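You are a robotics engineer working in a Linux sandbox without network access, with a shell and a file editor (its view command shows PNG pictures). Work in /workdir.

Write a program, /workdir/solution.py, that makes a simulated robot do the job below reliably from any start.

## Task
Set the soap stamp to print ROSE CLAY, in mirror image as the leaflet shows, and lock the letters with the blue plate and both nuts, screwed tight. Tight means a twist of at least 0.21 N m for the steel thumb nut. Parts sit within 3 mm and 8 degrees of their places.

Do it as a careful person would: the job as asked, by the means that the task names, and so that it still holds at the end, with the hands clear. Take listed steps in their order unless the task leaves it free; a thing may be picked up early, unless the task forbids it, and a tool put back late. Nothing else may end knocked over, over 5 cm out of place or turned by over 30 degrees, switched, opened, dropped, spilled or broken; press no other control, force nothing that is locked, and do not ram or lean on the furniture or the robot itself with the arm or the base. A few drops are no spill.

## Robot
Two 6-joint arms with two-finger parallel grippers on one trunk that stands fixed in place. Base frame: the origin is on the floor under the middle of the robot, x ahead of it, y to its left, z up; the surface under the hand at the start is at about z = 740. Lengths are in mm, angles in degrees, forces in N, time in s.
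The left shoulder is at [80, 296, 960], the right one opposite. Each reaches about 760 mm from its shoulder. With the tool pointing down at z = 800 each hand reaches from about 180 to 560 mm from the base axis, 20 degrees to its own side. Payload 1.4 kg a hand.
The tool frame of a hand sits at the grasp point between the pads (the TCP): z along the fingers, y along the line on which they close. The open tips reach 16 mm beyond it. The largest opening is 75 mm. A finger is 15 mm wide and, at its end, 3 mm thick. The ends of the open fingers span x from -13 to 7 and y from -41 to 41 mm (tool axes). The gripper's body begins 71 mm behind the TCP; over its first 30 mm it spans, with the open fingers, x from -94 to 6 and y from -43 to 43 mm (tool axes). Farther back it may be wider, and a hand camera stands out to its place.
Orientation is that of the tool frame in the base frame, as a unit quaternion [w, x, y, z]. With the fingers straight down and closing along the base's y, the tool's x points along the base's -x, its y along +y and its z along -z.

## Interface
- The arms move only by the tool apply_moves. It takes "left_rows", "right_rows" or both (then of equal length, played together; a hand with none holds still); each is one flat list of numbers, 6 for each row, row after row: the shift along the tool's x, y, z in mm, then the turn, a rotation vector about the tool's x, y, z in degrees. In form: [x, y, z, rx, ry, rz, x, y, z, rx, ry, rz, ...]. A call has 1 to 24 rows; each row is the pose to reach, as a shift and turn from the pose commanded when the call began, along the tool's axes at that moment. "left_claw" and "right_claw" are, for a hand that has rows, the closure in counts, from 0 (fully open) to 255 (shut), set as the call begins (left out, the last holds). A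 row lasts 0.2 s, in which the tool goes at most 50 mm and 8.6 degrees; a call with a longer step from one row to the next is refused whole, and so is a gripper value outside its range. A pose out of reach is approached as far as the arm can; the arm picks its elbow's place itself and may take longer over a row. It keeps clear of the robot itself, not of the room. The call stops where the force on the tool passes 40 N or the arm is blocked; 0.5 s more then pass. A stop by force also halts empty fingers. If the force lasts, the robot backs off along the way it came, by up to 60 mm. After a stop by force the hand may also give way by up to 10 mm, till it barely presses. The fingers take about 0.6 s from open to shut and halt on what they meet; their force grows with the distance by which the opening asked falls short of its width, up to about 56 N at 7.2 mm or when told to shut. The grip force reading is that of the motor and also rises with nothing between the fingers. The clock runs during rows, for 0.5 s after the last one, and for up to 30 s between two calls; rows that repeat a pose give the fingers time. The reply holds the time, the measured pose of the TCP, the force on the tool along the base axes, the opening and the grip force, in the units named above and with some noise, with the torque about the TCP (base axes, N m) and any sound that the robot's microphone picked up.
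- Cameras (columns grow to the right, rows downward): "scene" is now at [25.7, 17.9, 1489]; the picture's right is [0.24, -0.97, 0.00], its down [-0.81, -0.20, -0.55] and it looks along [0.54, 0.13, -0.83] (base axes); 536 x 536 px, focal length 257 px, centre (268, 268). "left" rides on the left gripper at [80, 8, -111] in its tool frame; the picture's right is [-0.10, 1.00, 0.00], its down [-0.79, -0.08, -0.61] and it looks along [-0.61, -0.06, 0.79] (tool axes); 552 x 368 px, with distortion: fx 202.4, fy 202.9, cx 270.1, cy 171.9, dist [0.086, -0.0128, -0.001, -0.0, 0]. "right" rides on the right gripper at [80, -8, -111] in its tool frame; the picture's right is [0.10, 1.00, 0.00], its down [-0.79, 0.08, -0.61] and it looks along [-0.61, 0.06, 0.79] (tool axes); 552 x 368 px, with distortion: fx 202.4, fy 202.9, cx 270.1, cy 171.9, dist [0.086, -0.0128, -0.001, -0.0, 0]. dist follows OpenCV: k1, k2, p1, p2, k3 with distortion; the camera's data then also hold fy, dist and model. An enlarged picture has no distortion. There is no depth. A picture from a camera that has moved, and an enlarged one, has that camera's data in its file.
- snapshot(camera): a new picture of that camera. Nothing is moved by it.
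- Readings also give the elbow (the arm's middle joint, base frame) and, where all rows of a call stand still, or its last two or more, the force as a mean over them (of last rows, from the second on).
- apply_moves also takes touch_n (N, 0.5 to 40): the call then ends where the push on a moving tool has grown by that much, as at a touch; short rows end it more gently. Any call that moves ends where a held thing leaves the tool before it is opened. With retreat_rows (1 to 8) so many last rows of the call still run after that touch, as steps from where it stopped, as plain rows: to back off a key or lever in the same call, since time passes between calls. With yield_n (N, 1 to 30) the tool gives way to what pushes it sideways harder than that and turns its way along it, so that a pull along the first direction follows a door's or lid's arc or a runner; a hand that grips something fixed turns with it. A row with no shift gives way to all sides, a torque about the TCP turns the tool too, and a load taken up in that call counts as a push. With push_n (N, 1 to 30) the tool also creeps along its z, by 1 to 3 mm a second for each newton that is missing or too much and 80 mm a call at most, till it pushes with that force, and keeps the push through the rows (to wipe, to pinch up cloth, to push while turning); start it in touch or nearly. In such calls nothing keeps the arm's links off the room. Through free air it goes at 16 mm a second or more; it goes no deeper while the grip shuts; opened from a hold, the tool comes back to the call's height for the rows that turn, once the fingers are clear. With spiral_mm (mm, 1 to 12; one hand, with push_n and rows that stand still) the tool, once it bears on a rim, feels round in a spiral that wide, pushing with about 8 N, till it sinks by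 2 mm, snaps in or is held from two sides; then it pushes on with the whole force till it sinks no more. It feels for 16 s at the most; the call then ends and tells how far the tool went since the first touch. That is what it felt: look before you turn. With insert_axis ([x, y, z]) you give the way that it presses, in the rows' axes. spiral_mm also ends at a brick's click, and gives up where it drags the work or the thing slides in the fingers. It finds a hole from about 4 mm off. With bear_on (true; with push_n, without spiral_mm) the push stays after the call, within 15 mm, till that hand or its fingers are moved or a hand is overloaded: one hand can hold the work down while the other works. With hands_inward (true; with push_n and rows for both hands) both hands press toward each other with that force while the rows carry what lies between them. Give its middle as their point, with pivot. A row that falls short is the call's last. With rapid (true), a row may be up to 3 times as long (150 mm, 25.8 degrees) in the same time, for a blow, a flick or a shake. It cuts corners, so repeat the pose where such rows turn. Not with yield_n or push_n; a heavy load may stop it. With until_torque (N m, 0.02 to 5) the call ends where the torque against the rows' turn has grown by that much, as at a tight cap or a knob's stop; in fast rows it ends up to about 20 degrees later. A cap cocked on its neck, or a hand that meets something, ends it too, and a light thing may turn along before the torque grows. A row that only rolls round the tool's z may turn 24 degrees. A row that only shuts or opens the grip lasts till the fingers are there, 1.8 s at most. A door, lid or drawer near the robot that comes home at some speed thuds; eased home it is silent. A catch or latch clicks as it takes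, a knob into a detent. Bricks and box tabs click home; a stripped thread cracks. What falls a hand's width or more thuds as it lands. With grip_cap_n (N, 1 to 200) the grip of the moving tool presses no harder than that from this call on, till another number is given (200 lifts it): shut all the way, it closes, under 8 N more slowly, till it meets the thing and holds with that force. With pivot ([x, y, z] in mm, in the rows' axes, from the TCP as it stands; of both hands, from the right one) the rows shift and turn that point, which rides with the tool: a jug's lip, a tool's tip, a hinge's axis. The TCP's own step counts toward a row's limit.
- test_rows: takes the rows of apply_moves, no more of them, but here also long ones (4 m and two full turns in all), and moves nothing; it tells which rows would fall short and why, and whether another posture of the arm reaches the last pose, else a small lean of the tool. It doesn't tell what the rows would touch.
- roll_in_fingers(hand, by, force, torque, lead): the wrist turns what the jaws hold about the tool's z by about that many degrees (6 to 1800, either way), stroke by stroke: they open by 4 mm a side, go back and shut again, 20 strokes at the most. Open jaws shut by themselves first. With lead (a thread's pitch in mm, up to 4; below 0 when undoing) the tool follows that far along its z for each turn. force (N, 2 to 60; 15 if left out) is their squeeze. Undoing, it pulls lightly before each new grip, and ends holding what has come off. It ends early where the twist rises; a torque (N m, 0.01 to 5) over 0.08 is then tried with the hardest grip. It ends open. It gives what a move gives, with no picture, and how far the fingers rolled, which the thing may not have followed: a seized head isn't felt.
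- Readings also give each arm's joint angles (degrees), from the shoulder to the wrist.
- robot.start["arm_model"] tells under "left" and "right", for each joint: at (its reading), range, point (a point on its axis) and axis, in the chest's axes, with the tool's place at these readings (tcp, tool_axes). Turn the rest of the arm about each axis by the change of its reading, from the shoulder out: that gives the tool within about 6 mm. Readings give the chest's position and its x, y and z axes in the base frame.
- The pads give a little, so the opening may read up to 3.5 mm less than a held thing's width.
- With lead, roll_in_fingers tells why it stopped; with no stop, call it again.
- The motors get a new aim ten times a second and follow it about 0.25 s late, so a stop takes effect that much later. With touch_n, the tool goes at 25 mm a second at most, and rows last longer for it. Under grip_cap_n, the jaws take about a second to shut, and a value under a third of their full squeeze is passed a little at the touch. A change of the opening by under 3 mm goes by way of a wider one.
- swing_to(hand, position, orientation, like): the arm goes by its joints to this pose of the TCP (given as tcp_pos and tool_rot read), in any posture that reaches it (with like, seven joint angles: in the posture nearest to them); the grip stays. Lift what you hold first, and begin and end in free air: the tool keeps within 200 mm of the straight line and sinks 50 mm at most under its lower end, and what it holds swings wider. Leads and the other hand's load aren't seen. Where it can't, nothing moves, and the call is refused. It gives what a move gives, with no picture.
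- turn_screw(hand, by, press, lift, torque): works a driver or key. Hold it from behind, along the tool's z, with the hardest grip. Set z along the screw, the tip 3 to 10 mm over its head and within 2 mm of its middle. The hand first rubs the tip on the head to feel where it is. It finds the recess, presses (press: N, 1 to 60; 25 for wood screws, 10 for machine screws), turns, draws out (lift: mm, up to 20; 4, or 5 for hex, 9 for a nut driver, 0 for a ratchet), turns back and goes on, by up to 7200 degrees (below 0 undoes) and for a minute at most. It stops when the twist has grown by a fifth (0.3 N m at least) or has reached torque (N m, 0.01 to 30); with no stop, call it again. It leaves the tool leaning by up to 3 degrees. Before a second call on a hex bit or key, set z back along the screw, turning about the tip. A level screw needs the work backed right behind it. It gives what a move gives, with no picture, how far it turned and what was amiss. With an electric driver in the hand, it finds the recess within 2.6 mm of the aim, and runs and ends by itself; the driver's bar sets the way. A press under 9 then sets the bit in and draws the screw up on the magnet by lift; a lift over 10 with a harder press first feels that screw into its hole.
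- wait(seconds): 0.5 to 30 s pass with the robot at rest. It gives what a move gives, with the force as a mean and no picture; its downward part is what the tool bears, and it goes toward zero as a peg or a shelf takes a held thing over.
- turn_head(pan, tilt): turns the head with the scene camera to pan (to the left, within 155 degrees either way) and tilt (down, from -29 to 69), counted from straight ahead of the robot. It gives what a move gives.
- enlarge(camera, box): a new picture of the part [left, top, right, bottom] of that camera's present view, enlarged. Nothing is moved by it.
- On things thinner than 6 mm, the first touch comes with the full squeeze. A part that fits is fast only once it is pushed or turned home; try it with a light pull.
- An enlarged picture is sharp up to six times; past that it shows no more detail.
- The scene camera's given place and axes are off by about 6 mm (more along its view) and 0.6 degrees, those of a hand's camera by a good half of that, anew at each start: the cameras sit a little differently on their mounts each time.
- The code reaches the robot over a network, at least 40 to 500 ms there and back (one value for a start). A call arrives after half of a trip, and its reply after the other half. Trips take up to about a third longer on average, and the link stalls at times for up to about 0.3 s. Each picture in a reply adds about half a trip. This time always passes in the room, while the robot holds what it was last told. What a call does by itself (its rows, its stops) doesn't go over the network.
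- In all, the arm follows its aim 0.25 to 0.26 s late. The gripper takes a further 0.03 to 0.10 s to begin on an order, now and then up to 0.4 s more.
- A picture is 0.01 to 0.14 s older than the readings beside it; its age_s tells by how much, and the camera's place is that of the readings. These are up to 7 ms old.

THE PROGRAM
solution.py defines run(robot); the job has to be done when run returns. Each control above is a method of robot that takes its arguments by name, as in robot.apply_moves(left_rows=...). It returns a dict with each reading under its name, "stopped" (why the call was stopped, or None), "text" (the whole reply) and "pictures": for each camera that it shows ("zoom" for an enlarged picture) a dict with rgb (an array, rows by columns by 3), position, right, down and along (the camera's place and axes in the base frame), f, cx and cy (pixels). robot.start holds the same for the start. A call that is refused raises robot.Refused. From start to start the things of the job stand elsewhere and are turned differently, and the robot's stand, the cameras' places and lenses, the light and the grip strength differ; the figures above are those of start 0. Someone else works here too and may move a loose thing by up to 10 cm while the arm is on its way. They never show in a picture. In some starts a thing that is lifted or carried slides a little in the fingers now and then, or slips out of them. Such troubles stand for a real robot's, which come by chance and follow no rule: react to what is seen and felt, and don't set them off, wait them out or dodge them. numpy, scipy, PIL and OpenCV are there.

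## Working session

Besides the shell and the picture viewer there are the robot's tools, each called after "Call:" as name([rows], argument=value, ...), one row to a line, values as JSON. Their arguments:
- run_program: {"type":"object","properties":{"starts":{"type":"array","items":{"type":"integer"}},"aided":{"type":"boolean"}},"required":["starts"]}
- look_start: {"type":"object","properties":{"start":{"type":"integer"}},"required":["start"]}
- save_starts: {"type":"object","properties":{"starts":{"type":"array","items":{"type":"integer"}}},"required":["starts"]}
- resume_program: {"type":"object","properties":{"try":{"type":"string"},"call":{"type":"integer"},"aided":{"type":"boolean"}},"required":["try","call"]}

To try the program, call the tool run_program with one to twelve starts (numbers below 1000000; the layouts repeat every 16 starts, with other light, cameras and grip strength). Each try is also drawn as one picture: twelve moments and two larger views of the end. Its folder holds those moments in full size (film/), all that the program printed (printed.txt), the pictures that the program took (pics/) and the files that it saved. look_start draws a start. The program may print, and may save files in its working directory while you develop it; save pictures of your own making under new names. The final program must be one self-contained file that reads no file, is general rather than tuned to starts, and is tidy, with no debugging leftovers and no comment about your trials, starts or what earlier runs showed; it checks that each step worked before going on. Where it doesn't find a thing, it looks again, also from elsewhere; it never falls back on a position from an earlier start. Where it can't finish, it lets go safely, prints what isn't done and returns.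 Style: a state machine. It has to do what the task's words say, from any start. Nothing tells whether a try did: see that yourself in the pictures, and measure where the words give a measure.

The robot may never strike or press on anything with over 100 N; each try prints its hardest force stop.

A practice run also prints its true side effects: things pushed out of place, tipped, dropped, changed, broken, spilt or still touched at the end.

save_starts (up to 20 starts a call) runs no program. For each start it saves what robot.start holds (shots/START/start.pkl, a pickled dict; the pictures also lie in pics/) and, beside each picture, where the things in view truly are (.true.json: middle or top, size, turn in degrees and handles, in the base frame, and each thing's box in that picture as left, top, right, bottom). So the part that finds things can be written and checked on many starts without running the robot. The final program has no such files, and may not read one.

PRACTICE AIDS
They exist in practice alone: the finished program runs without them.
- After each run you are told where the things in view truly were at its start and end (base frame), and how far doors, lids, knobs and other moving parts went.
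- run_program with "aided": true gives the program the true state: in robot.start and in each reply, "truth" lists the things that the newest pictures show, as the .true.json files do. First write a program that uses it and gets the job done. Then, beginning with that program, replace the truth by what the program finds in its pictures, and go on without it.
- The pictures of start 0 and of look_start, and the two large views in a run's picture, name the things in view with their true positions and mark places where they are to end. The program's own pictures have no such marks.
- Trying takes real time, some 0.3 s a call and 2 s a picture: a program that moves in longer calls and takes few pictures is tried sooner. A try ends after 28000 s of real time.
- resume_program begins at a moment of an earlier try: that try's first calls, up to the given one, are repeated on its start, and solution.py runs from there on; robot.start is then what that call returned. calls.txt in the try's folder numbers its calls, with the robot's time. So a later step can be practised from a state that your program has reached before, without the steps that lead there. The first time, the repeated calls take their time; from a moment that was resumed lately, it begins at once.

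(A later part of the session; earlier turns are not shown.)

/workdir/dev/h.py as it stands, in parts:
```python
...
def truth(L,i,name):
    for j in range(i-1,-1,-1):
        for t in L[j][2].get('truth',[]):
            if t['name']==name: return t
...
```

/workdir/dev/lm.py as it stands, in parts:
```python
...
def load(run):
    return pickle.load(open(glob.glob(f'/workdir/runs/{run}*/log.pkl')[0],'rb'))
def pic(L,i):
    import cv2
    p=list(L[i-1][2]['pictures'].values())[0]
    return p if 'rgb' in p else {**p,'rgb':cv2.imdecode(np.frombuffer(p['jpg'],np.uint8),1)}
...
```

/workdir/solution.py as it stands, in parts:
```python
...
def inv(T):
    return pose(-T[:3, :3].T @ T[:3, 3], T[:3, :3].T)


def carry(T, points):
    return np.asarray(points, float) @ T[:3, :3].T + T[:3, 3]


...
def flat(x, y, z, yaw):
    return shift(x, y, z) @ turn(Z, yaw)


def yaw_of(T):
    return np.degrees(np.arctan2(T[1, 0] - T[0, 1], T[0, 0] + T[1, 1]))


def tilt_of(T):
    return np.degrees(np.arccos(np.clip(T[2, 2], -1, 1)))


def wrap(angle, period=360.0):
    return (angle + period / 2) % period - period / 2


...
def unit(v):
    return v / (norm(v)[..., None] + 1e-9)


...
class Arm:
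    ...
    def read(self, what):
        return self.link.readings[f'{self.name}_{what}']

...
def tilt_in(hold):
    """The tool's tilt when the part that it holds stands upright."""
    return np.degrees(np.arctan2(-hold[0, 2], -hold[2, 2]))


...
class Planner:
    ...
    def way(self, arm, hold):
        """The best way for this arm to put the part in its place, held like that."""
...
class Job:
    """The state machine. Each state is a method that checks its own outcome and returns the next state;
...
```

```bash
cd /workdir; cat src/e_find.py; ls dev runs; cat dev/devhead.py dev/devtail.py dev/mk.sh dev/p.sh dev/sum.sh dev/h.py dev/lm.py
```

```text
# ---------------------------------------------------------------- letters

def bow(x, y, half_x, half_y, start, end):
    a = np.radians(np.linspace(start, end, 14))
    return list(zip(x + half_x * np.cos(a), y + half_y * np.sin(a)))


STEM = [(3.7, -4.6), (3.7, 4.6)]
STROKES = {  # as they look from above: mirrored
    'R': [STEM + bow(-1.2, 2.3, 2.5, 2.3, 90, 270) + [(3.7, 0)], [(0, 0), (-3.6, -4.6)]],
    'O': [bow(0, 0, 3.7, 4.6, 0, 180) + bow(0, 0, 3.7, 4.6, 180, 360)],
    'S': [bow(0, 2.3, 3.7, 2.3, 150, -90) + bow(0, -2.3, 3.7, 2.3, 90, 330)],
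    'E': [[(-3.5, -4.6)] + STEM + [(-3.5, 4.6)], [(3.7, 0), (-2, 0)]],
    'C': [bow(0, 0, 3.7, 4.6, -138, 138)],
    'L': [[(-3.5, -4.6)] + STEM],
    'A': [[(-3.7, -4.6), (0, 4.6), (3.7, -4.6)], [(-2.4, -1.5), (2.4, -1.5)]],
    'Y': [[(-3.7, 4.6), (0, 0), (3.7, 4.6)], [(0, 0), (0, -4.6)]],
    'K': [STEM, [(3.7, -.8), (-3.5, 4.6)], [(1.3, 1), (-3.5, -4.6)]],
    'T': [[(-3.7, 4.6), (3.7, 4.6)], [(0, 4.6), (0, -4.6)]]}


def read_letter(view, T, slack=1):
    """How well each letter, at each quarter turn, matches the top of a block within the slack of this pose."""
    scale, level = 4, (BLOCK_TOP + LETTER_TOP) / 2
    x, y = np.meshgrid(*[np.arange(-(6 + slack) * scale, (6 + slack) * scale + 1) / scale] * 2)
    seen = view.sample(view.project(carry(T, np.dstack([x, y, 0 * x + level])))).mean(2)
    seen = np.minimum(seen, np.percentile(seen[np.maximum(abs(x), abs(y)) <= 6], 85))
    sight = (inv(T) @ view.camera)[:3, 3] - level * Z
    smear, blur = 0.85 * sight[:2] / max(sight[2], 0.4 * norm(sight)), max(0.8, 0.8 * scale * norm(sight) / view.f)
    scores = {}
    for (letter, strokes), quarter in itertools.product(STROKES.items(), range(4)):
        drawn = np.zeros((49, 49), np.float32)
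        for stroke, side in itertools.product(strokes, (-1, 0, 1)):
            points = np.array(stroke) @ turn(Z, 90 * quarter)[:2, :2].T + side * smear
            cv2.polylines(drawn, [(16 * (points * scale + 24)).round().astype(np.int32)], False, 1, 8, shift=4)
        drawn = cv2.GaussianBlur(drawn, (0, 0), blur)
        scores[letter, quarter] = float(cv2.matchTemplate(seen, drawn, cv2.TM_CCOEFF_NORMED).max())
    return scores


def shows_letter(view, T, letter, slack=1):
    """Whether this letter, in brass and the right way round, is on top of a block at this pose."""
    scores = read_letter(view, T, slack)
    strokes = [(*point, LETTER_TOP) for stroke in STROKES[letter] for point in np.linspace(stroke[:-1], stroke[1:], 4).reshape(-1, 2)]
    r, g, b = view.sample(view.project(carry(T, strokes))).mean(0)
    say('   letter', letter, scores[letter, 0], max(scores, key=scores.get), max(scores.values()), 'brass', r / b, g)  # DEV
    return r > b and g > 0.25 and scores[letter, 0] > max(0.62, max(scores.values()) - 0.07)


# ---------------------------------------------------------------- the table as a whole

AREA = np.array([[190.0, -450.0], [770.0, 620.0]])
FLAT = [8, 8, .3, .2, .2, 15]


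def in_area(place):
    return bool(((place[:2] > AREA[0]) & (place[:2] < AREA[1])).all())


def overview(link):
    """One sharp picture of the table, put together from enlarged parts of the scene camera's view."""
    link('turn_head', pan=4, tilt=58)
    wide = link('snapshot', camera='scene')['pictures']['scene']
    f, low, size = 1400.0, np.array([-0.70, -0.26]), (1876, 924)

    def spread(picture, image):
        zoom = f / picture['f']
        offset = -low * f - 0.5 - zoom * (np.array([picture['cx'], picture['cy']]) - 0.5)
        return cv2.warpAffine(np.float32(image), np.c_[zoom * np.eye(2), offset], size)

    whole = spread(wide, wide['rgb'])
    for v, u in itertools.product((-0.07, 0.21), (-0.51, -0.19, 0.13, 0.45)):
        box = np.array([u - .19, v - .19, u + .19, v + .19]) * wide['f'] + [wide['cx'], wide['cy']] * 2
        tile = link('enlarge', camera='scene', box=[int(b) for b in box.round()])['pictures']['zoom']
        rgb, share = spread(tile, tile['rgb']), np.zeros(tile['rgb'].shape[:2], np.float32)
        share[20:-20, 20:-20] = 1
        share = spread(tile, cv2.blur(share, (31, 31)))[..., None]
        inside = share[..., 0] > 0.99
        whole += share * (rgb * np.median((whole[inside][::9] + 1) / (rgb[inside][::9] + 1), 0) - whole)
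    view = View(dict(rgb=whole, f=f, cx=-low[0] * f, cy=-low[1] * f), camera_pose(wide), 1.0)
    table = np.array([(x, y, TABLE) for x in range(280, 660, 10) for y in range(-300, 500, 10)])
    view.rgb /= np.median(view.sample(view.project(table)), 0)
    return view


def footprint(view, pixels, z):
    """The middle, length and heading of the smallest rectangle round these pixels, laid on this level."""
    middle, sides, angle = cv2.minAreaRect(np.float32(view.on_level(pixels, z)[:, :2]))
    return np.array(middle), max(sides), angle if sides[0] >= sides[1] else angle + 90


def best_fit(view, shape, guesses, reach, spread, keep=2):
    """Search from these guesses, as far as the reach (pixels), and fit; the best fit."""
    view = view.around(np.vstack([carry(T, shape.at) for T in guesses]), reach + 25)
    found = search_edges(view, shape, guesses, reach, blur=max(1.0, min(3.0, reach / 20)))
    fits = [fit_edges([view], shape, T, spread, prior=resting(view, T, guess)) for _, T, guess in found[:keep]]
    return max(fits, key=lambda fit: fit.support, default=Fit(guesses[0], 0.0, 0, np.zeros((6, 6))))


def resting(view, T, like):
    """The pose moved along the line of sight until it is as high as the other one."""
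    sight = T[:3, 3] - view.camera[:3, 3]
    return shift(*(sight * (like[2, 3] - T[2, 3]) / min(sight[2], -1.0))) @ T


def find_holder(view, guesses):
    guesses = [[T] for T in guesses]
    for pixels in blobs(view.coloured(RED), 150)[:6]:
        middle, length, heading = footprint(view, pixels, TABLE + HOLDER_TOP + 2)
        if 20 < length < 80 and in_area(middle):
            guesses += [[flat(*middle, TABLE, heading + half) @ shift(y=35)] for half in (0, 180)]
    fits = [best_fit(view, SHAPES[kind], g, 40, [8, 8, 10, .6, .6, 5]) for g in guesses for kind in ('holder', 'covered')]
    return max(fits, key=lambda fit: fit.support, default=None)


def find_plate(view):
    fits = []
    for pixels in blobs(view.coloured(BLUE), 3000)[:4]:
        middle, length, heading = footprint(view, pixels, TABLE + REST_TOP + PLATE_TOP)
        if length > 120 and in_area(middle):
            guesses = [flat(*middle, TABLE + REST_TOP, heading + d) for d in (-4, 0, 4)]
            fits.append(best_fit(view, SHAPES['plate'], guesses, 30, [8, 8, 20, 2, 2, 5]))
    return max(fits, key=lambda fit: fit.support, default=None)


def find_blocks(view):
    """The poses of the blocks that stand on the table, with their letters' scores; they are then hidden."""
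    found = []
    for _ in range(3):
        for pixels in blobs(view.coloured(BRASS), 200):
            middle = view.on_level(pixels, TABLE + 11).mean(0)
            if not in_area(middle) or len(pixels) > 9000:
                continue
            guesses = [flat(*middle[:2], TABLE, yaw) for yaw in range(0, 180, 15)]
            fit = best_fit(view, SHAPES['block'], guesses, 12 + len(pixels) / 100, FLAT, keep=3)
            scores = read_letter(view, fit.T)
            if fit.support > 0.45 and max(scores.values()) > 0.6:
                found.append((fit.T, scores))
                view.hide(carry(fit.T, corners((-9, -10, 0), (9, 10, LETTER_TOP))))
    return found


def find_nuts(view):
    """Fits of what looks like a nut on the table, the best first."""
    x, y = np.meshgrid(*(np.arange(*ends) for ends in AREA.T), indexing='ij')
    at = view.project(np.dstack([x, y, 0 * x + TABLE + NUT_TOP]))
    plan = np.log(cv2.GaussianBlur(view.sample(at), (0, 0), 0.8) + 0.1)
    slopes, free = np.gradient(plan, axis=(0, 1)), view.shows(at)
    rings = np.zeros((2,) + x.shape, np.float32)
    for a in np.radians(np.arange(0, 360, 15)):
        across = free * norm(slopes[0] * np.cos(a) + slopes[1] * np.sin(a))
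        for ring, radius in zip(rings, (13.7, 4.4)):
            ring += np.roll(across / (across + 0.12), [-round(radius * np.cos(a)), -round(radius * np.sin(a))], (0, 1))
    score, fits = rings.prod(0), []
    for _ in range(8):
        i, j = np.unravel_index(score.argmax(), score.shape)
        fit = fit_edges([view], SHAPES['nut'], shift(x[i, j], y[i, j], TABLE), [3, 3, .3, .2, .2, .01], reaches=(3, 2, 2))
        fits += [(score[i, j] * fit.support, fit)] if fit.support > 0.82 else []
        score[np.hypot(x - x[i, j], y - y[i, j]) < 20] = 0
    return [fit for _, fit in sorted(fits, key=lambda f: -f[0])]
dev:
base.py
devhead.py
devtail.py
dry.py
ed.py
exp.py
exptools.py
h.py
kin.py
layouts.json
lm.py
mk.sh
mkexp.sh
mont.py
p.sh
plan_view.py
sum.sh

runs:
002_start0
003_start0
004_start1
005_start1
006_start1
007_start4
008_start11
008_start13
008_start14
008_start2
008_start5
008_start8
009_start1
010_start1
011_start1
012_start7
013_start7
014_start7
015_start7
016_start7
017_start10
017_start7
018_start10
018_start7
import pickle, traceback, time as _time
LOG=[]; START=[]
np.set_printoptions(precision=2,suppress=True,linewidth=250)
def say(*a): print(len(LOG),*[round(float(x),2) if isinstance(x,(float,np.floating)) else x for x in a])
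def trace(arm,r):
    k=LOG[-1][1]; h=arm.name
    e=arm.reading; opt={a:b for a,b in k.items() if 'rows' not in a}
    extra={a:b for a,b in r.items() if a not in arm.link.robot.start and 'stopped' not in a and a not in ('truth',) and 'mean force' not in a and 'joints allow' not in a}
    say(f"  {r['clock']:.1f}s {h[0]} n{len(k.get(h+'_rows',[]))//6}",opt,arm.tool[:3,3].round(1),'err',(e[:3,3]-arm.aim[:3,3]).round(1),twist(e@inv(arm.aim))[3:].round(1),'F',np.round(r.get(h+'_mean force',r[h+'_ft_force']),1),'op',r[h+'_opening'],(r['stopped'] or '')[:90],str(extra or '')[:160])
def dump():
    for _,_,r in LOG+[(0,0,START[0])]:
        for p in r.get('pictures',{}).values():
            if 'rgb' in p: p['jpg']=cv2.imencode('.jpg',np.ascontiguousarray(p.pop('rgb')),[cv2.IMWRITE_JPEG_QUALITY,97,cv2.IMWRITE_JPEG_SAMPLING_FACTOR,cv2.IMWRITE_JPEG_SAMPLING_FACTOR_444])[1].tobytes()
    pickle.dump(LOG,open('log.pkl','wb')); pickle.dump(START[0],open('start.pkl','wb')); print('\n'*3000)

def truth_of(part_name,place):
    n={'holder':'stamp holder','plate':'keeper plate','rest':'plate rest'}.get(part_name) or ('steel thumb nut' if 'nut' in part_name else f'letter {part_name.lower()} block')
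    for _,_,r in LOG[::-1][:12]:
        ts=[t for t in r.get('truth',[]) if t['name']==n]
        if ts: return min(ts,key=lambda t:norm(np.array(t['centre'][:2])-place[:2]))
def true_note(job,part,T):
    t=truth_of(part.name,T[:3,3])
    return '' if t is None else f"true{(T[:2,3]-t['centre'][:2]).round(0)}{wrap(yaw_of(T)-t['yaw'],180):.0f}"
def stock_note(job,found):
    return ' '.join(f"{n}{'*' if p.seat is not None else ''}({p.place[0]:.0f},{p.place[1]:.0f},{p.place[2]:.0f},{yaw_of(p.T):.0f}"+(f",t{tilt_of(p.T):.0f}" if tilt_of(p.T)>1 else '')+')' for n,p in found.items())
_run=run
def run(robot):
    try: _run(robot)
    except Exception: traceback.print_exc(file=__import__('sys').stdout)
    finally: dump()
cd /workdir; cat src/a_*.py dev/devhead.py src/[b-y]_*.py dev/devtail.py > solution.py; python3 -c "import ast;ast.parse(open('/workdir/solution.py').read())"; python3 -m pyflakes solution.py 2>/dev/null | head
# usage: p.sh RUN [from [to]] : printed lines by call number
f=$(ls -d /workdir/runs/$1*/printed.txt | head -1)
grep -v '^$' $f | awk -v a=${2:-0} -v b=${3:-99999} '{ if ($1+0==$1) n=$1; if (n>=a && n<=b) print }' | sed -e 's/  */ /g' -e 's/\[ /[/g' -e 's/ \]/]/g' | cut -c1-${W:-210}
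# usage: sum.sh RUN : moves and troubles
sh /workdir/dev/p.sh $1 $2 $3 | awk '/MOVE/{printf "%s:%s/%s/t%.0f%s ", $1,$3=="nut"?"nut"$4:$3, substr($3=="nut"?$5:$4,1,1), $3=="nut"?$8:$7, ($0 ~ /None/)?"":">T"; next} /SUNK/{gsub(/[][]/,""); printf "(%.0f,%.0f,%.0f) ",$3,$4,$5; next} /STATE drag/{printf "%s:DRAG ",$1; next} /STATE survey/{printf "%s:SURVEY ",$1; next} /STATE tighten/{printf "%s:TIGHTEN ",$1; next} /^[A-Za-z]/{print "\n   !! " substr($0,1,110); next}'; echo
import sys,glob,os
sys.path.insert(0,'/workdir/dev')
from lm import *
LOG=[];START=[]
def say(*a): print(*[round(float(x),2) if isinstance(x,(float,np.floating)) else np.round(x,2) if isinstance(x,list) else x for x in a])
def trace(*a): pass
for f in sorted(glob.glob('/workdir/src/[a-y]_*.py')): exec(compile(open(f).read(),f,'exec'))
np.set_printoptions(precision=2,suppress=True,linewidth=200)
def camT(p): 
    M=np.c_[p['right'],p['down'],p['along']]; u,_,v=np.linalg.svd(M); return pose(p['position'],u@v)
def mkview(p,white=(130,120,95)): return View(p,camT(p),np.array(white,np.float32))
def draw(p,view,fit,k=2,crop=None,shape=None):
    im=cv2.resize(np.ascontiguousarray(p['rgb']),None,fx=k,fy=k,interpolation=cv2.INTER_CUBIC)
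    im=(255*(im/255.)**.75).astype(np.uint8); im[cv2.resize(view.free,None,fx=k,fy=k)==0]//=2
    pts=[]
    for v,index,at,normal,offset,strength in fit.notes:
        if v is not view: continue
        for a,n,o,s in zip(at,normal,offset,strength):
            c=(0,255,0) if abs(o)<1.5 and s>.04 else (255,0,255)
            cv2.circle(im,tuple(((a+.5)*k*16-8).astype(int)),16,c,-1,cv2.LINE_AA,4); pts.append(a*k)
    if crop and pts:
        pts=np.array(pts); lo=np.maximum(pts.min(0)-crop,0).astype(int); hi=(pts.max(0)+crop).astype(int); im=im[lo[1]:hi[1],lo[0]:hi[0]]
    return im
def truth(L,i,name):
    for j in range(i-1,-1,-1):
        for t in L[j][2].get('truth',[]):
            if t['name']==name: return t
def state(L,i):
    for j in range(i-1,-1,-1):
        if 'clock' in L[j][2]: return L[j][2]
def toolT(r,h):
    q=r[h+'_tool_rot']; return pose(r[h+'_tcp_pos'],Rotation.from_quat([*q[1:],q[0]]).as_matrix())
def resid(fits,shape):
    out={}
    for f in fits:
        for v,index,at,normal,offset,strength in f.notes:
            mm=((v.project(carry(f.T,shape.at[index]+shape.inward[index]))-v.project(carry(f.T,shape.at[index])))*normal).sum(1)
            for t,o,s,m in zip(shape.tag[index],offset,strength,mm):
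                if s>.03 and m>.3: out.setdefault(t,[]).append(o/m)
    return {int(t):(round(float(np.median(v)),2),round(float(np.std(v)),2),len(v)) for t,v in sorted(out.items())}

def replay(L,i0):
    it=iter(range(i0,len(L)+1))
    def link(c,**k):
        if c=='turn_head' : return {}
        while True:
            i=next(it)
            if L[i-1][0]==c: break
        r=L[i-1][2]
        return {**r,'pictures':{n:pic(L,i) for n in r.get('pictures',{})}}
    return link
import json
LAY={int(k):v for k,v in json.load(open('/workdir/dev/layouts.json')).items()}
import sys,pickle,glob,numpy as np
from PIL import Image, ImageDraw
def load(run):
    return pickle.load(open(glob.glob(f'/workdir/runs/{run}*/log.pkl')[0],'rb'))
def pic(L,i):
    import cv2
    p=list(L[i-1][2]['pictures'].values())[0]
    return p if 'rgb' in p else {**p,'rgb':cv2.imdecode(np.frombuffer(p['jpg'],np.uint8),1)}
def mont(ims,names,out='/tmp/a.png',cols=3,w=None):
    ims=[Image.fromarray(np.asarray(i).astype(np.uint8)).convert('RGB') for i in ims]
    if w: ims=[i.resize((w,int(i.height*w/i.width)),Image.LANCZOS) for i in ims]
    W=max(i.width for i in ims);H=max(i.height for i in ims)
    cols=min(cols,len(ims));rows=(len(ims)+cols-1)//cols
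    M=Image.new('RGB',(W*cols,H*rows))
    for k,i in enumerate(ims):
        ImageDraw.Draw(i).text((2,2),str(names[k]),fill=(255,0,255))
        M.paste(i,((k%cols)*W,(k//cols)*H))
    M.save(out)
if __name__=='__main__':
    L=load(sys.argv[1]); idx=[int(x) for x in sys.argv[4:]]
    mont([pic(L,i)['rgb'] for i in idx],idx,cols=int(sys.argv[2]),w=int(sys.argv[3]) or None)
```

```bash
cd /workdir; sh dev/sum.sh 018_start7; echo; sh dev/sum.sh 018_start10; ls runs/018_start7 runs/018_start7/film | head -40
```

```text
2:SURVEY 16:R/l/t30 (-8,-7,12) (-4,-5,13) (-5,-4,12) 
   !! set_letter: R does not go into its pocket
46:SURVEY 57:R/l/t28 (-4,-6,12) (-5,-6,12) (-5,-4,12) 
   !! set_letter: R does not go into its pocket
79:SURVEY 90:R/l/t28 (-4,-3,13) (-3,-1,12) (-8,-8,12) 
   !! set_letter: R does not go into its pocket
112:SURVEY 123:R/l/t28 (-5,-5,12) (-4,-4,12) (-5,-5,12) 
   !! set_letter: R does not go into its pocket
145:SURVEY 156:R/l/t28 (-8,-7,12) (-5,-4,13) (-5,-5,13) 
   !! set_letter: R does not go into its pocket
178:SURVEY 189:R/l/t28 (-8,-7,12) (-4,-5,12) (-5,-4,13) 
   !! set_letter: R does not go into its pocket
211:SURVEY 222:R/l/t28 (-5,-5,12) (-8,-6,12) (-7,-6,12) 
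   !! set_letter: R does not go into its pocket
244:SURVEY 255:R/l/t28 (-4,-2,13) (-4,-3,13) (-5,-5,13) 
   !! set_letter: R does not go into its pocket
277:SURVEY 288:R/l/t28 (-7,-8,13) (-8,-8,13) (-5,-4,13) 
   !! set_letter: R does not go into its pocket
310:SURVEY 321:R/l/t28 (0,0,1) 
   !! set_letter: R is not seen in its pocket
330:SURVEY 341:O/r/t20 (-1,1,1) 355:S/r/t48>T 364:S/l/t20 (0,-2,12) (1,0,1) 385:E/l/t20 (-1,0,-1) 397:C/l/t10 (-0,1,-1) 410:L/r/t30>T 420:L/l/t20 (-3,0,3) 434:A/l/t20 (-1,1,-1) 447:Y/l/t30>T 456:Y/r/t20 (1,-1,-1) 471:SURVEY 482:plate/r/t10 
   !! set_plate: holder is not where it was
494:SURVEY 505:plate/r/t10 
   !! set_plate: holder is not where it was
510:SURVEY 521:plate/r/t10>T 526:plate/l/t0 
   !! set_plate: holder is not where it was
537:SURVEY 548:plate/l/t1 
   !! set_plate: holder is not where it was
553:SURVEY 564:plate/l/t1 
   !! set_plate: holder is not where it was
570:SURVEY 581:plate/l/t1 
   !! set_plate: holder is not where it was
586:SURVEY 597:plate/l/t1 
   !! set_plate: holder is not where it was
602:SURVEY 613:plate/l/t1>T 618:plate/l/t10 
   !! set_plate: holder is not where it was
629:SURVEY 640:plate/l/t11 
   !! set_plate: holder is not where it was
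645:SURVEY 656:plate/l/t12 
   !! set_plate: holder is not where it was
662:SURVEY 673:plate/l/t11 
   !! set_plate: holder is not where it was
678:SURVEY 689:plate/l/t12>T 695:plate/l/t0 
   !! set_plate: holder is not where it was
705:SURVEY 716:plate/l/t1 
   !! set_plate: holder is not where it was
721:SURVEY 732:plate/l/t1 
   !! set_plate: holder is not where it was

   !! not done: plate, nut 1, nut 2


2:SURVEY 16:DRAG 18:DRAG 32:SURVEY 43:R/l/t20 (-6,-1,10) (-7,-3,10) (-9,-0,10) 
   !! set_letter: R does not go into its pocket
70:SURVEY 81:R/l/t18 (-8,-3,10) (-7,-2,10) (-7,-1,10) 
   !! set_letter: R does not go into its pocket
103:SURVEY 114:R/l/t18 (-9,-2,10) (-7,-2,10) (-8,-2,10) 
   !! set_letter: R does not go into its pocket
136:SURVEY 147:R/l/t18 (-7,-1,10) (-10,-3,10) (-8,-2,9) 
   !! set_letter: R does not go into its pocket
169:SURVEY 180:R/l/t18 (-7,-2,10) (-10,-1,10) (-9,-1,9) 
   !! set_letter: R does not go into its pocket
202:SURVEY 213:R/l/t19 (-6,-2,10) (-8,-2,10) (-10,-2,10) 
   !! set_letter: R does not go into its pocket
235:SURVEY 246:R/l/t18 (-8,-2,9) (2,-1,-2) 261:O/l/t20 263:O/l/t30 265:O/l/t20 267:O/l/t30 (7,3,11) (1,4,10) (1,3,10) 
   !! set_letter: O does not go into its pocket
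295:SURVEY 306:O/l/t27 (0,4,10) (1,3,11) (-0,3,11) 
   !! set_letter: O does not go into its pocket
328:SURVEY 339:O/l/t27 (0,2,11) (0,2,10) (-0,3,10) 
   !! set_letter: O does not go into its pocket
361:SURVEY 372:O/l/t26 (1,3,10) (0,2,10) (1,3,11) 
   !! set_letter: O does not go into its pocket
394:SURVEY 405:O/l/t26 (0,4,10) (0,4,11) (0,3,11) 
   !! set_letter: O does not go into its pocket
427:SURVEY 438:O/l/t25 (-0,3,11) (1,2,11) 
   !! set_letter: stopped in row 13 (left hand): the force on the tool passed its limit at 40 N (the readings are fr
459:SURVEY 470:O/l/t25 (-0,3,10) (-1,1,-0) 485:S/l/t56>T 496:S/l/t20 (1,2,10) (-1,1,-0) 517:E/l/t10 (-1,-1,-2) 531:C/l/t20 (0,-1,-2) 545:L/l/t20 (-1,-0,-1) 557:A/l/t20 559:A/l/t20 (-1,-0,-1) 573:Y/l/t20 (-2,-0,-1) 587:SURVEY 598:plate/r/t48>T 602:plate/r/t48>T 613:plate/l/t0 
   !! pick: plate is not where it was
619:SURVEY 630:plate/l/t0 
   !! set_plate: holder is not where it was
640:SURVEY 651:plate/l/t0 (2,0,15) (3,0,15) 
   !! set_plate: stopped in row 5 (left hand): the held thing left the tool; the commanded pose is now the measured 
670:SURVEY 
   !! not seen: R, O, S, E, C, L, A, Y
681:SURVEY 
   !! not seen: R, O, S, E, C, L, A, Y
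693:SURVEY 
   !! right joints allow a turn about the tool's z of: [160.0, -80.0]

   !! chest position: [-0.2, 0.0, 960.0]

   !! chest axes: [[1.0, 0.0, 0.0], [0.0, 1.0, 0.0], [0.0, 0.0, 1.0]

   !! not seen: R, O, S, E, C, L, A, Y
705:SURVEY 
   !! not seen: R, O, S, E, C, L, A, Y

   !! not done: R, O, S, E, C, L, A, Y, plate, nut 1, nut 2

runs/018_start7:
calls.txt
film
film.png
log.pkl
pics
printed.txt
solution.py
start.pkl

runs/018_start7/film:
00_0s.png
01_49s.png
02_103s.png
03_199s.png
04_289s.png
05_398s.png
06_496s.png
07_616s.png
08_734s.png
09_843s.png
10_930s.png
11_1026s.png
```

```bash
cd /workdir; sh dev/p.sh 018_start7 16 46 | grep -v 'letter [ROSECLAY] .*brass'; sh dev/p.sh 018_start7 321 331
```

```text
16 plate 0.99 [-273.4 -203.71 9.25 -0.47 0.2 19.03]
16 SURVEY holder(289,156,740,89) plate(482,-121,756,108) rest(482,-121,740,108) C(546,448,740,-2) K(469,353,740,-88) T(600,354,740,-89) L(563,-24,740,-136) A(436,210,740,148) R(630,176,740,-140) O(381,-19,740,1
16 STATE decide None
16 MOVE R left 2.13 tilt 29.98 None
16 STATE pick R
17 14.8s l n13 {} [275.9 165.5 866.7] err [-0.3 1.4 1.7] [-0.3 0.2 -0.2] F [0.1 0.1 1.5] op 75.0 
18 sight holder 45 0.96 241 [-15.21 6.46 0.07 1.91 2.78 0.72]
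18 innovation [2.71 9.09 0.67 2.74 -1.98 -0.72]
18 refit 0.91 [-0.21 -0.04 0. 0. 0. 0.12] errors [2.85 8.91 0.68 2.71 -1.89 -0.61] true[-0. 6.]1
19 18.6s l n13 {'left_claw': 133} [623.8 174.2 807.2] err [-1.8 0.6 -0.1] [-0.1 0.1 -0.3] F [4.5 -1.3 0.5] op 36.0 
20 sight R 15 0.93 74 [-2.8 -3.08 0.74 0.28 1.34 1.26]
21 20.8s l n6 {} [626.9 176.6 775.5] err [-0.1 -0.2 1.8] [-0.1 -0.2 0.1] F [-3. 1.4 1.2] op 36.0 
22 22.0s l n2 {} [624.3 178.4 769.7] err [-1. 0.9 -2.1] [0. 0.4 0.1] F [12.9 -5.5 -2.2] op 36.0 
23 23.1s l n2 {} [625. 176.6 774.] err [-1.1 0.1 -1.7] [-0. 0.2 -0.] F [4.6 -1.5 -0.9] op 36.0 
24 25.8s l n9 {'grip_cap_n': 200, 'left_claw': 255} [628.1 176. 855.9] err [2. -0.5 2.4] [-0.2 -0.5 -0.1] F [-1. 0.4 -0.2] op 13.1 
24 STATE deliver R
24 STATE set_letter R
25 31.1s l n23 {} [270.2 194.8 825.7] err [-0.8 1.2 -1.3] [0.3 0.4 -0.1] F [-0.1 0.1 0.8] op 13.1 
26 held R 0.88 37 [0.9 0.09 2.77 0.09 1.39 0.] open 13.1
27 sight holder 12 0.8 206 [0.33 -0.49 0.63 0.71 0.09 -0.04]
27 innovation [-1.59 -0.44 -0.83 0.07 -0.72 0.04]
27 refit 0.78 [0.1 -0.29 0. 0. 0. -0.05] errors [0.46 7.74 -2.3 2.87 -1.96 -0.51] true[0. 6.]1
28 33.8s l n6 {} [272.6 191.3 801.5] err [0.1 0.8 -0.5] [0.1 0.2 0.] F [-0.2 -0.2 0.8] op 13.1 
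29 sight holder 8 0.67 170 [-0.03 -0.04 -0.14 0.12 -0.03 0.01]
29 innovation [-0.17 0.08 0.08 -0.04 -0.12 -0.01]
29 refit 0.66 [0.02 -0.04 0. 0. 0. -0.01] errors [0.61 7.84 -2.1 2.81 -2.06 -0.51] true[0. 6.]1
30 37.4s l n13 {} [279.5 182.5 794.] err [6.4 -6.2 17.5] [-2.5 -0.8 0.9] F [-3.1 5.8 20.] op 12.9 
30 SUNK [-7.84 -7.12 12.46 -0.89 2.45 0.91]
31 39.1s l n5 {} [270.5 188.1 824.2] err [-2.6 -0.7 -2.4] [-0.4 0.6 0.3] F [0.6 -0.1 -0.4] op 12.9 
32 41.4s l n8 {} [269.8 192.3 824.2] err [-2. 0.5 -0.6] [0.7 0.2 0.] F [0.4 0.1 0.5] op 12.9 
33 held R 0.88 37 [0.34 0.02 0.29 0.17 0.32 0.08] open 12.9
34 sight holder 12 0.87 196 [-0.27 0.17 0.35 0.96 -0.01 0.06]
34 innovation [-1.19 0.33 -0.71 -0.03 -0.96 -0.06]
34 refit 0.88 [-0.11 -0.13 0. 0. 0. 0.06] errors [0.31 7.97 -2.27 2.81 -2.37 -0.53] true[0. 6.]1
35 43.9s l n5 {} [272.5 190.6 800.1] err [-1.3 0.1 -1.1] [0.2 0.1 -0.] F [3.9 1.6 -1.9] op 12.9 
36 sight holder 8 0.68 169 [-0.79 0.69 -0. -0.29 0.14 -0.16]
36 innovation [0.91 0.58 0.17 0.15 0.29 0.16]
36 refit 0.65 [-0.32 0.58 0. 0. 0. -0.22] errors [0.6 8.08 -2.21 2.84 -2.31 -0.49] true[-0. 6.]1
37 47.5s l n13 {} [277.6 185.2 793.9] err [4.4 -3.1 17.6] [-2.1 -0.3 1.2] F [-5.3 7.3 23.7] op 12.9 
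37 SUNK [-4.14 -5.36 12.55 -0.4 2.08 1.17]
38 49.2s l n5 {} [271.7 187.9 825.6] err [-1.5 -0.4 -0.8] [-0.5 0.7 0.2] F [0. 0.2 0.1] op 12.9 
39 51.5s l n8 {} [270.3 191.8 823.5] err [-1. 1. -1.1] [0.2 0.2 0.] F [0.3 0.3 0.8] op 12.9 
40 held R 0.89 37 [-0.06 0.03 -0.08 0.12 -0.13 0.05] open 12.9
41 sight holder 12 0.85 201 [0.19 -0.47 0.04 0.77 0.06 0.26]
41 innovation [-1.43 -0.14 -0.28 0.04 -0.77 -0.26]
41 refit 0.84 [0.36 -0.58 0. 0. 0. 0.22] errors [0.27 8.04 -2.29 2.86 -2.47 -0.55] true[0. 6.]1
42 54.0s l n5 {} [271.4 192.4 801.2] err [-1.3 2.2 -0.5] [0.5 0.3 -0.2] F [0.4 -0.4 0.3] op 12.9 
43 sight holder 8 0.68 166 [0.5 0.03 0.16 -0.26 0.06 -0.02]
43 innovation [0.29 -0.57 -0.04 0.07 0.26 0.02]
43 refit 0.65 [0.16 0.05 0. 0. 0. -0.] errors [0.32 7.93 -2.31 2.88 -2.41 -0.55] true[0. 6.]1
44 57.7s l n13 {} [276.9 184.9 793.9] err [3.3 -2.8 17.5] [-1.9 0.1 1.1] F [-5.9 6.8 23.4] op 12.9 
44 SUNK [-4.9 -4.07 12.46 -0.01 1.92 1.11]
45 59.4s l n5 {} [271.6 188.1 824.8] err [-2. 0.3 -1.7] [-0.3 0.8 0.2] F [1.6 0.4 -1.3] op 12.9 
set_letter: R does not go into its pocket
45 STATE recover R
46 61.1s l n5 {} [271.6 188.1 847.] err [-1.9 0.3 -3.4] [-0.1 0.7 0.1] F [0.3 1.3 -1.7] op 12.9 
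46 STATE survey R
321 letter O 0.16 ('L', 0) 0.79 brass 0.73 0.35
321 letter S 0.1 ('L', 0) 0.77 brass 0.72 0.31
321 letter E 0.42 ('L', 0) 0.77 brass 0.73 0.35
321 letter C 0.25 ('L', 0) 0.76 brass 0.75 0.37
321 letter L 0.8 ('L', 0) 0.8 brass 0.76 0.46
321 letter A 0.12 ('L', 0) 0.81 brass 0.72 0.22
321 letter Y -0.01 ('L', 0) 0.77 brass 0.7 0.24
321 plate 0.99 [-273.2 -203.34 9.73 -0.37 0.13 19.07]
321 SURVEY holder(289,156,740,89) plate(482,-121,756,108) rest(482,-121,740,108) C(546,448,740,-2) K(469,353,740,-88) T(600,354,740,-89) L(563,-24,740,-135) A(436,210,740,148) O(381,-19,740,118) Y(580,39,740,-8
321 STATE decide R
321 MOVE R left 0.0 tilt 28.28 None
321 STATE deliver R
321 STATE set_letter R
322 430.1s l n17 {} [270.9 192.3 823.7] err [-0.6 0.9 -0.9] [0.3 0.3 0.3] F [0.7 0.6 0.5] op 12.9 
323 held R 0.88 37 [-0.1 0.01 -0.1 0.01 -0.13 0.1] open 12.9
324 sight holder 12 0.83 204 [-0.82 0.2 0.07 0.4 -0.02 -0.16]
324 innovation [-0.47 0.81 -0.22 -0.03 -0.4 0.16]
324 refit 0.86 [-0.93 0.08 0. 0. 0. -0.13] errors [-0.08 8.02 -2.45 2.88 -2.66 -0.57] true[-0. 5.]1
325 432.6s l n5 {} [271. 191.3 801.6] err [-1.2 1.4 -0.] [0.4 0.1 0.3] F [-0.4 0.4 0.4] op 12.9 
326 sight holder 8 0.68 168 [0.67 -0.1 0. -0.4 -0.06 0.2]
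326 innovation [0.44 -0.55 0.09 -0.05 0.4 -0.2]
326 refit 0.68 [0.64 0.02 0. 0. 0. 0.16] errors [0.37 7.89 -2.4 2.92 -2.51 -0.53] true[-0. 6.]1
327 436.3s l n13 {} [272.6 189.4 782.6] err [-0.5 1.3 6.] [-0.5 0.4 0.5] F [-3.2 4.7 9.6] op 12.9 
327 SUNK [0.32 0.25 1. 0.32 0.48 0.46]
328 438.6s l n7 {'left_claw': 180} [271.5 188.5 831.] err [-0.9 0.1 -0.6] [-0.3 0.1 0.1] F [0.3 -0.9 -3.9] op 21.9 
329 sight holder 8 0.83 181 [-0.67 -0.3 0.37 0.56 0.29 0.03]
329 innovation [-1.17 0.25 -0.39 0.27 -0.57 -0.03]
329 refit 0.9 [-0.95 -0.48 0. 0. 0. 0.07] errors [0.25 8.41 -1.69 2.64 -2.8 -1.03] true[0. 5.]1
329 letter R 0.61 ('R', 0) 0.61 brass 0.95 0.72
set_letter: R is not seen in its pocket
329 STATE recover R
330 441.5s l n7 {'left_claw': 147} [270.7 188.9 848.7] err [-1.4 0.4 -1.6] [-0.2 0.3 0.1] F [0.8 0.3 -2.5] op 32.0 
330 STATE survey R
331 445.4s l n16 {'left_claw': 0} [248. 478.5 959.2] err [-2. -1.5 -0.7] [-0.4 0.3 0.1] F [-1. -0.8 -1.2] op 75.0 
```

```bash
cd /workdir; python3 dev/lm.py 018_start7 3 520 20 26 27 29 36 326; python3 - <<'E'
import sys; sys.path.insert(0,'dev')
from h import *
L=load('018_start7')
for i in (26,27,29,30):
    r=L[i-1][2]
    print(i,[ (t['name'],t.get('centre'),t.get('yaw'),{k:v for k,v in t.items() if k not in('name','centre','yaw','box','size')}) for t in r.get('truth',[]) if 'letter r' in t['name'] or 'holder' in t['name']])
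E
```

```text
26 [('stamp holder', [289.0, 150.0, 759.0], 88.0, {'tilt': 0, 'foot_top_z': [740.0, 777.0]}), ('letter r block', [271.0, 179.0, 810.0], 87.0, {'tilt': 11, 'foot_top_z': [793.0, 827.0]})]
27 [('stamp holder', [289.0, 150.0, 759.0], 88.0, {'tilt': 0, 'foot_top_z': [740.0, 777.0]}), ('letter r block', [271.0, 179.0, 810.0], 87.0, {'tilt': 11, 'foot_top_z': [793.0, 827.0]})]
29 [('stamp holder', [289.0, 150.0, 759.0], 88.0, {'tilt': 0, 'foot_top_z': [740.0, 777.0]}), ('letter r block', [274.0, 176.0, 786.0], 87.0, {'tilt': 10, 'foot_top_z': [769.0, 804.0]})]
30 [('stamp holder', [289.0, 150.0, 759.0], 88.0, {'tilt': 0, 'foot_top_z': [740.0, 777.0]}), ('letter r block', [280.0, 170.0, 779.0], 89.0, {'tilt': 0, 'foot_top_z': [763.0, 794.0]})]
```

View /tmp/a.png

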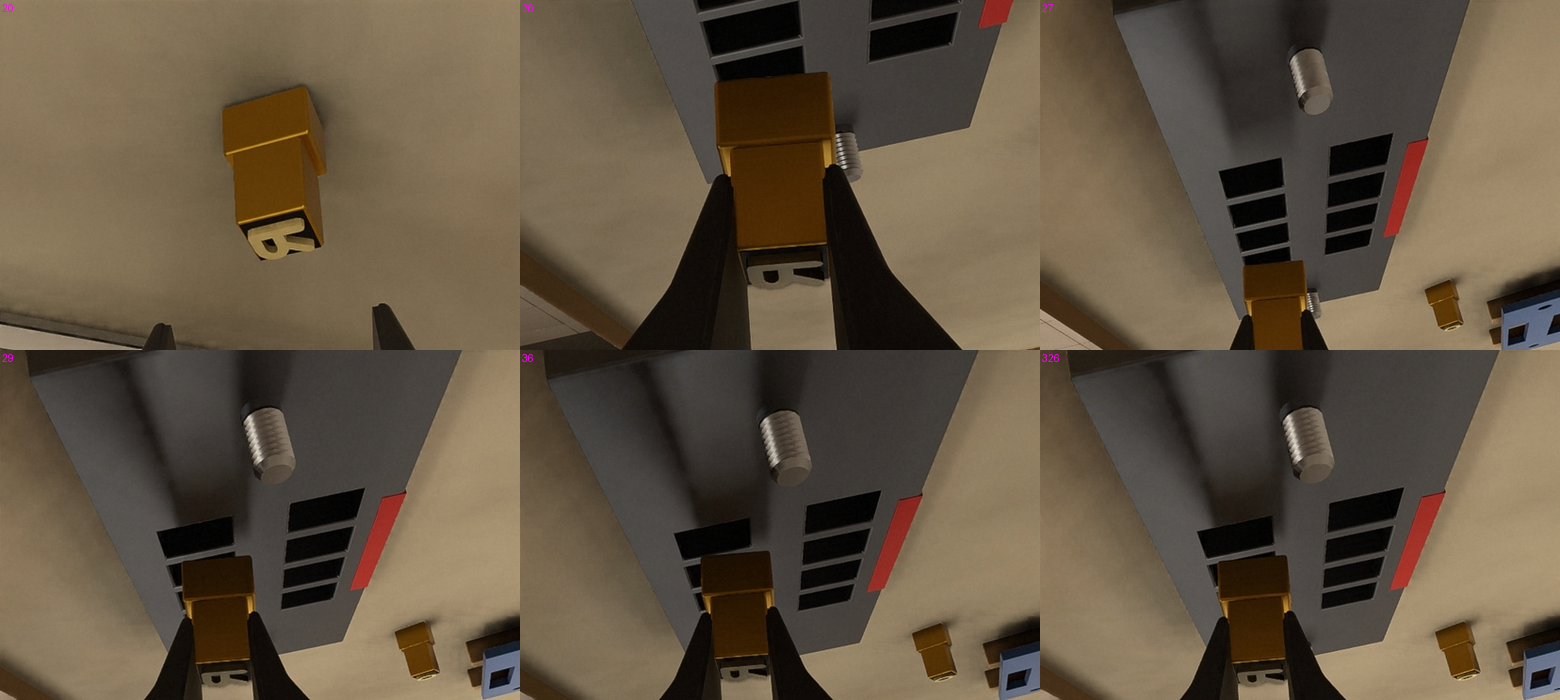

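```bash
cd /workdir; ls runs/018_start7/pics | wc -l; cat > /tmp/rp.py <<'E'
import sys; sys.path.insert(0,'/workdir/dev')
from h import *
import h, pickle, glob
run=sys.argv[1]; L=load(run)
src=open(glob.glob(f'/workdir/runs/{run}*/solution.py')[0]).read()
G={}; exec(src,G); G['say']=lambda *a:None; G['trace']=lambda *a:None; G['print']=lambda *a:None
class End(BaseException): pass
class Fake:
    class Refused(Exception): pass
    start=pickle.load(open(glob.glob(f'/workdir/runs/{run}*/start.pkl')[0],'rb')); i=0
    def __getattr__(s,c):
        def f(**k):
            if s.i>=min(len(L),int(sys.argv[2])): raise End
            if L[s.i][0]!=c: print('mismatch',s.i,c,L[s.i][0]); raise End
            s.i+=1; r=L[s.i-1][2]
            return {**r,'pictures':{n:pic(L,s.i) for n in r.get('pictures',{})}} if r.get('pictures') and c!='turn_head' and c!='apply_moves' else r
        return f
R=Fake(); Job=G['Job']; hov=Job.hover
def hover(self,height):
    out=hov(self,height)
    if self.part.kind=='block':
        B=inv(self.H)@self.arm.tool@self.hold; c=carry(B,(0,0,15.5))
        t=truth(L,R.i,f'letter {self.part.name.lower()} block'); th=truth(L,R.i,'stamp holder')
        Ht=flat(*th['centre'][:2],740,th['yaw']); ct=carry(inv(Ht),t['centre'])
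        tool=inv(self.H)@self.arm.tool; cam=(tool@self.arm.mount)[:3,3]; s=unit(c-cam); hd=unit(s*(1,1,0)); e=ct-c
        tw=np.sign(self.way.poses[6][:2,3]-self.way.poses[0][:2,3])
        plan=carry(self.way.poses[0],(0,0,15.5))
        print(R.i,self.part.name,self.arm.name[0],f'tilt {tilt_in(self.hold):.0f} view {np.degrees(np.arccos(-s[2])):.0f}','head',hd[:2].round(1),'tow',tw,'true-est',e.round(1),f'along {e@hd:.1f} across {np.cross(hd,e)[2]:.1f} up {e[2]:.1f}','est-plan',(c-plan).round(1),f'tilt {tilt_of(B):.0f}/{t["tilt"]} yaw {wrap(t["yaw"]-th["yaw"]-yaw_of(B),180):.0f}',flush=True)
    return out
Job.hover=hover
try: Job(R).run()
except End: pass
E
python3 /tmp/rp.py 018_start7 480 > /tmp/o7 2>&1 & python3 /tmp/rp.py 018_start10 590 > /tmp/o10 2>&1; wait; cat /tmp/o7 /tmp/o10 | sed 's/  */ /g'
```

```text
844
29 R l tilt 28 view 70 head [-1. -0.] tow [1. 1.] true-est [-2.7 0.3 -1.5] along 2.7 across -0.4 up -1.5 est-plan [-0.3 -0.7 0.9] tilt 13/10 yaw -1
36 R l tilt 28 view 69 head [-1. -0.] tow [1. 1.] true-est [-2.8 -0.1 -1.1] along 2.8 across 0.0 up -1.1 est-plan [-0.1 -1.4 -0.5] tilt 12/10 yaw -0
43 R l tilt 28 view 69 head [-1. -0.] tow [1. 1.] true-est [-3.2 0.2 -1.1] along 3.2 across -0.2 up -1.1 est-plan [1.2 0.4 0.6] tilt 12/10 yaw -1
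62 R l tilt 28 view 69 head [-1. -0.] tow [1. 1.] true-est [-2.1 -0.1 -0.9] along 2.1 across 0.0 up -0.9 est-plan [-1.9 0.6 1.3] tilt 13/10 yaw -0
69 R l tilt 28 view 69 head [-1. -0.] tow [1. 1.] true-est [-2.4 0.2 -1.2] along 2.4 across -0.2 up -1.2 est-plan [-0.5 -2.6 -0.4] tilt 12/10 yaw -0
76 R l tilt 28 view 69 head [-1. -0.] tow [1. 1.] true-est [-3.6 -0.7 -1. ] along 3.7 across 0.6 up -1.0 est-plan [ 0.7 -0.8 0.4] tilt 12/10 yaw -0
95 R l tilt 28 view 69 head [-1. -0.] tow [1. 1.] true-est [-3.1 -0.4 -1.2] along 3.1 across 0.4 up -1.2 est-plan [ 0.1 2. -1.3] tilt 12/10 yaw -0
102 R l tilt 28 view 69 head [-1. -0.] tow [1. 1.] true-est [-2.4 0.3 -0.4] along 2.4 across -0.4 up -0.4 est-plan [-1.5 -1.8 -0.2] tilt 13/10 yaw -1
109 R l tilt 28 view 69 head [-1. -0.] tow [1. 1.] true-est [-2.2 0.3 -0.8] along 2.2 across -0.4 up -0.8 est-plan [ 0.3 -0.7 -0.8] tilt 13/10 yaw -0
128 R l tilt 28 view 69 head [-1. -0.] tow [1. 1.] true-est [-3.1 -0.2 -0.7] along 3.1 across 0.2 up -0.7 est-plan [1.1 0.8 1.1] tilt 12/10 yaw -0
135 R l tilt 28 view 69 head [-1. -0.] tow [1. 1.] true-est [-3.1 -0.3 -0.8] along 3.1 across 0.3 up -0.8 est-plan [ 0.2 -0.1 0.2] tilt 12/10 yaw -0
142 R l tilt 28 view 69 head [-1. 0.] tow [1. 1.] true-est [-3.4 -0. -1.5] along 3.4 across 0.1 up -1.5 est-plan [1.5 0.7 0.9] tilt 12/10 yaw 0
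161 R l tilt 28 view 69 head [-1. -0.] tow [1. 1.] true-est [-2.6 0.1 -1.2] along 2.6 across -0.1 up -1.2 est-plan [ 0.6 -0.5 0.6] tilt 12/10 yaw -0
168 R l tilt 28 view 69 head [-1. -0.] tow [1. 1.] true-est [-2.9 0.1 -1. ] along 2.9 across -0.1 up -1.0 est-plan [-1.1 -0.6 -0.5] tilt 13/10 yaw -0
175 R l tilt 28 view 69 head [-1. -0.] tow [1. 1.] true-est [-3.3 -0.3 -0.8] along 3.3 across 0.2 up -0.8 est-plan [ 0.4 -3.1 1.2] tilt 12/10 yaw -0
194 R l tilt 28 view 69 head [-1. -0.] tow [1. 1.] true-est [-2.2 0.1 -1.1] along 2.2 across -0.1 up -1.1 est-plan [-0.7 -0.6 0.5] tilt 13/10 yaw -0
201 R l tilt 28 view 69 head [-1. -0.] tow [1. 1.] true-est [-3. 0.1 -1.2] along 3.0 across -0.2 up -1.2 est-plan [1.1 0.5 0.6] tilt 13/10 yaw -0
208 R l tilt 28 view 69 head [-1. -0.] tow [1. 1.] true-est [-2.1 -0.1 -1.2] along 2.1 across 0.1 up -1.2 est-plan [-0.8 -1.3 -1.4] tilt 12/10 yaw -0
227 R l tilt 28 view 69 head [-1. 0.] tow [1. 1.] true-est [-2.8 0.2 -0.9] along 2.8 across -0.2 up -0.9 est-plan [0.8 0.4 0.3] tilt 12/10 yaw 0
234 R l tilt 28 view 69 head [-1. 0.] tow [1. 1.] true-est [-2.9 -0.4 -1.1] along 2.9 across 0.4 up -1.1 est-plan [0.9 2. 0.5] tilt 12/10 yaw -1
241 R l tilt 28 view 69 head [-1. -0.] tow [1. 1.] true-est [-2.8 -0.5 -1.8] along 2.8 across 0.5 up -1.8 est-plan [ 0.9 -0.9 1.2] tilt 13/10 yaw -0
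260 R l tilt 28 view 69 head [-1. -0.] tow [1. 1.] true-est [-2.3 -0.6 -0.9] along 2.3 across 0.6 up -0.9 est-plan [-1.7 1.2 0.3] tilt 12/10 yaw -0
267 R l tilt 28 view 69 head [-1. -0.] tow [1. 1.] true-est [-3. 0.3 -0.8] along 3.0 across -0.3 up -0.8 est-plan [-1. 0.3 -0.8] tilt 12/10 yaw -0
274 R l tilt 28 view 69 head [-1. -0.] tow [1. 1.] true-est [-2.8 -0.5 -0.7] along 2.8 across 0.5 up -0.7 est-plan [-0.2 0.1 0.1] tilt 12/10 yaw -0
293 R l tilt 28 view 69 head [-1. -0.] tow [1. 1.] true-est [-3. 0.1 -0.8] along 3.0 across -0.1 up -0.8 est-plan [ 0. -0.5 1.2] tilt 13/10 yaw -0
300 R l tilt 28 view 69 head [-1. -0.] tow [1. 1.] true-est [-3.3 -0.7 -0.8] along 3.3 across 0.6 up -0.8 est-plan [ 0.4 -0.8 1.3] tilt 12/10 yaw -0
307 R l tilt 28 view 69 head [-1. -0.] tow [1. 1.] true-est [-2.4 -0.1 -1.1] along 2.4 across 0.0 up -1.1 est-plan [-0.5 -1.3 0.5] tilt 13/10 yaw -1
326 R l tilt 28 view 69 head [-1. -0.] tow [1. 1.] true-est [-2.8 0.2 -0.9] along 2.8 across -0.2 up -0.9 est-plan [0.8 0.4 1.3] tilt 13/10 yaw -0
352 O r tilt 19 view 60 head [ 1. -0.] tow [-1. 1.] true-est [ 0.7 0.2 -1. ] along 0.7 across 0.2 up -1.0 est-plan [ 0.2 -1.1 1.4] tilt 12/11 yaw 1
375 S l tilt 19 view 40 head [-1. -0.1] tow [-1. 1.] true-est [-0.9 -0.5 -0.6] along 0.9 across 0.4 up -0.6 est-plan [ 1.7 -0.1 -0.9] tilt 13/14 yaw 1
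382 S l tilt 18 view 40 head [-1. -0.1] tow [-1. 1.] true-est [-1.2 -0.6 -0.5] along 1.2 across 0.5 up -0.5 est-plan [-1. 0.9 0.9] tilt 12/13 yaw 1
394 E l tilt 20 view 42 head [-1. -0.1] tow [-1. 1.] true-est [ 0.6 -0.7 1.5] along -0.6 across 0.8 up 1.5 est-plan [-0.9 1.4 0.9] tilt 12/12 yaw 1
407 C l tilt 10 view 33 head [ 1. -0.3] tow [1. 1.] true-est [-0.8 0.9 0.7] along -1.0 across 0.6 up 0.7 est-plan [0.9 1.8 0.7] tilt 13/13 yaw 0
mismatch 419 apply_moves enlarge
mismatch 49 apply_moves enlarge
```

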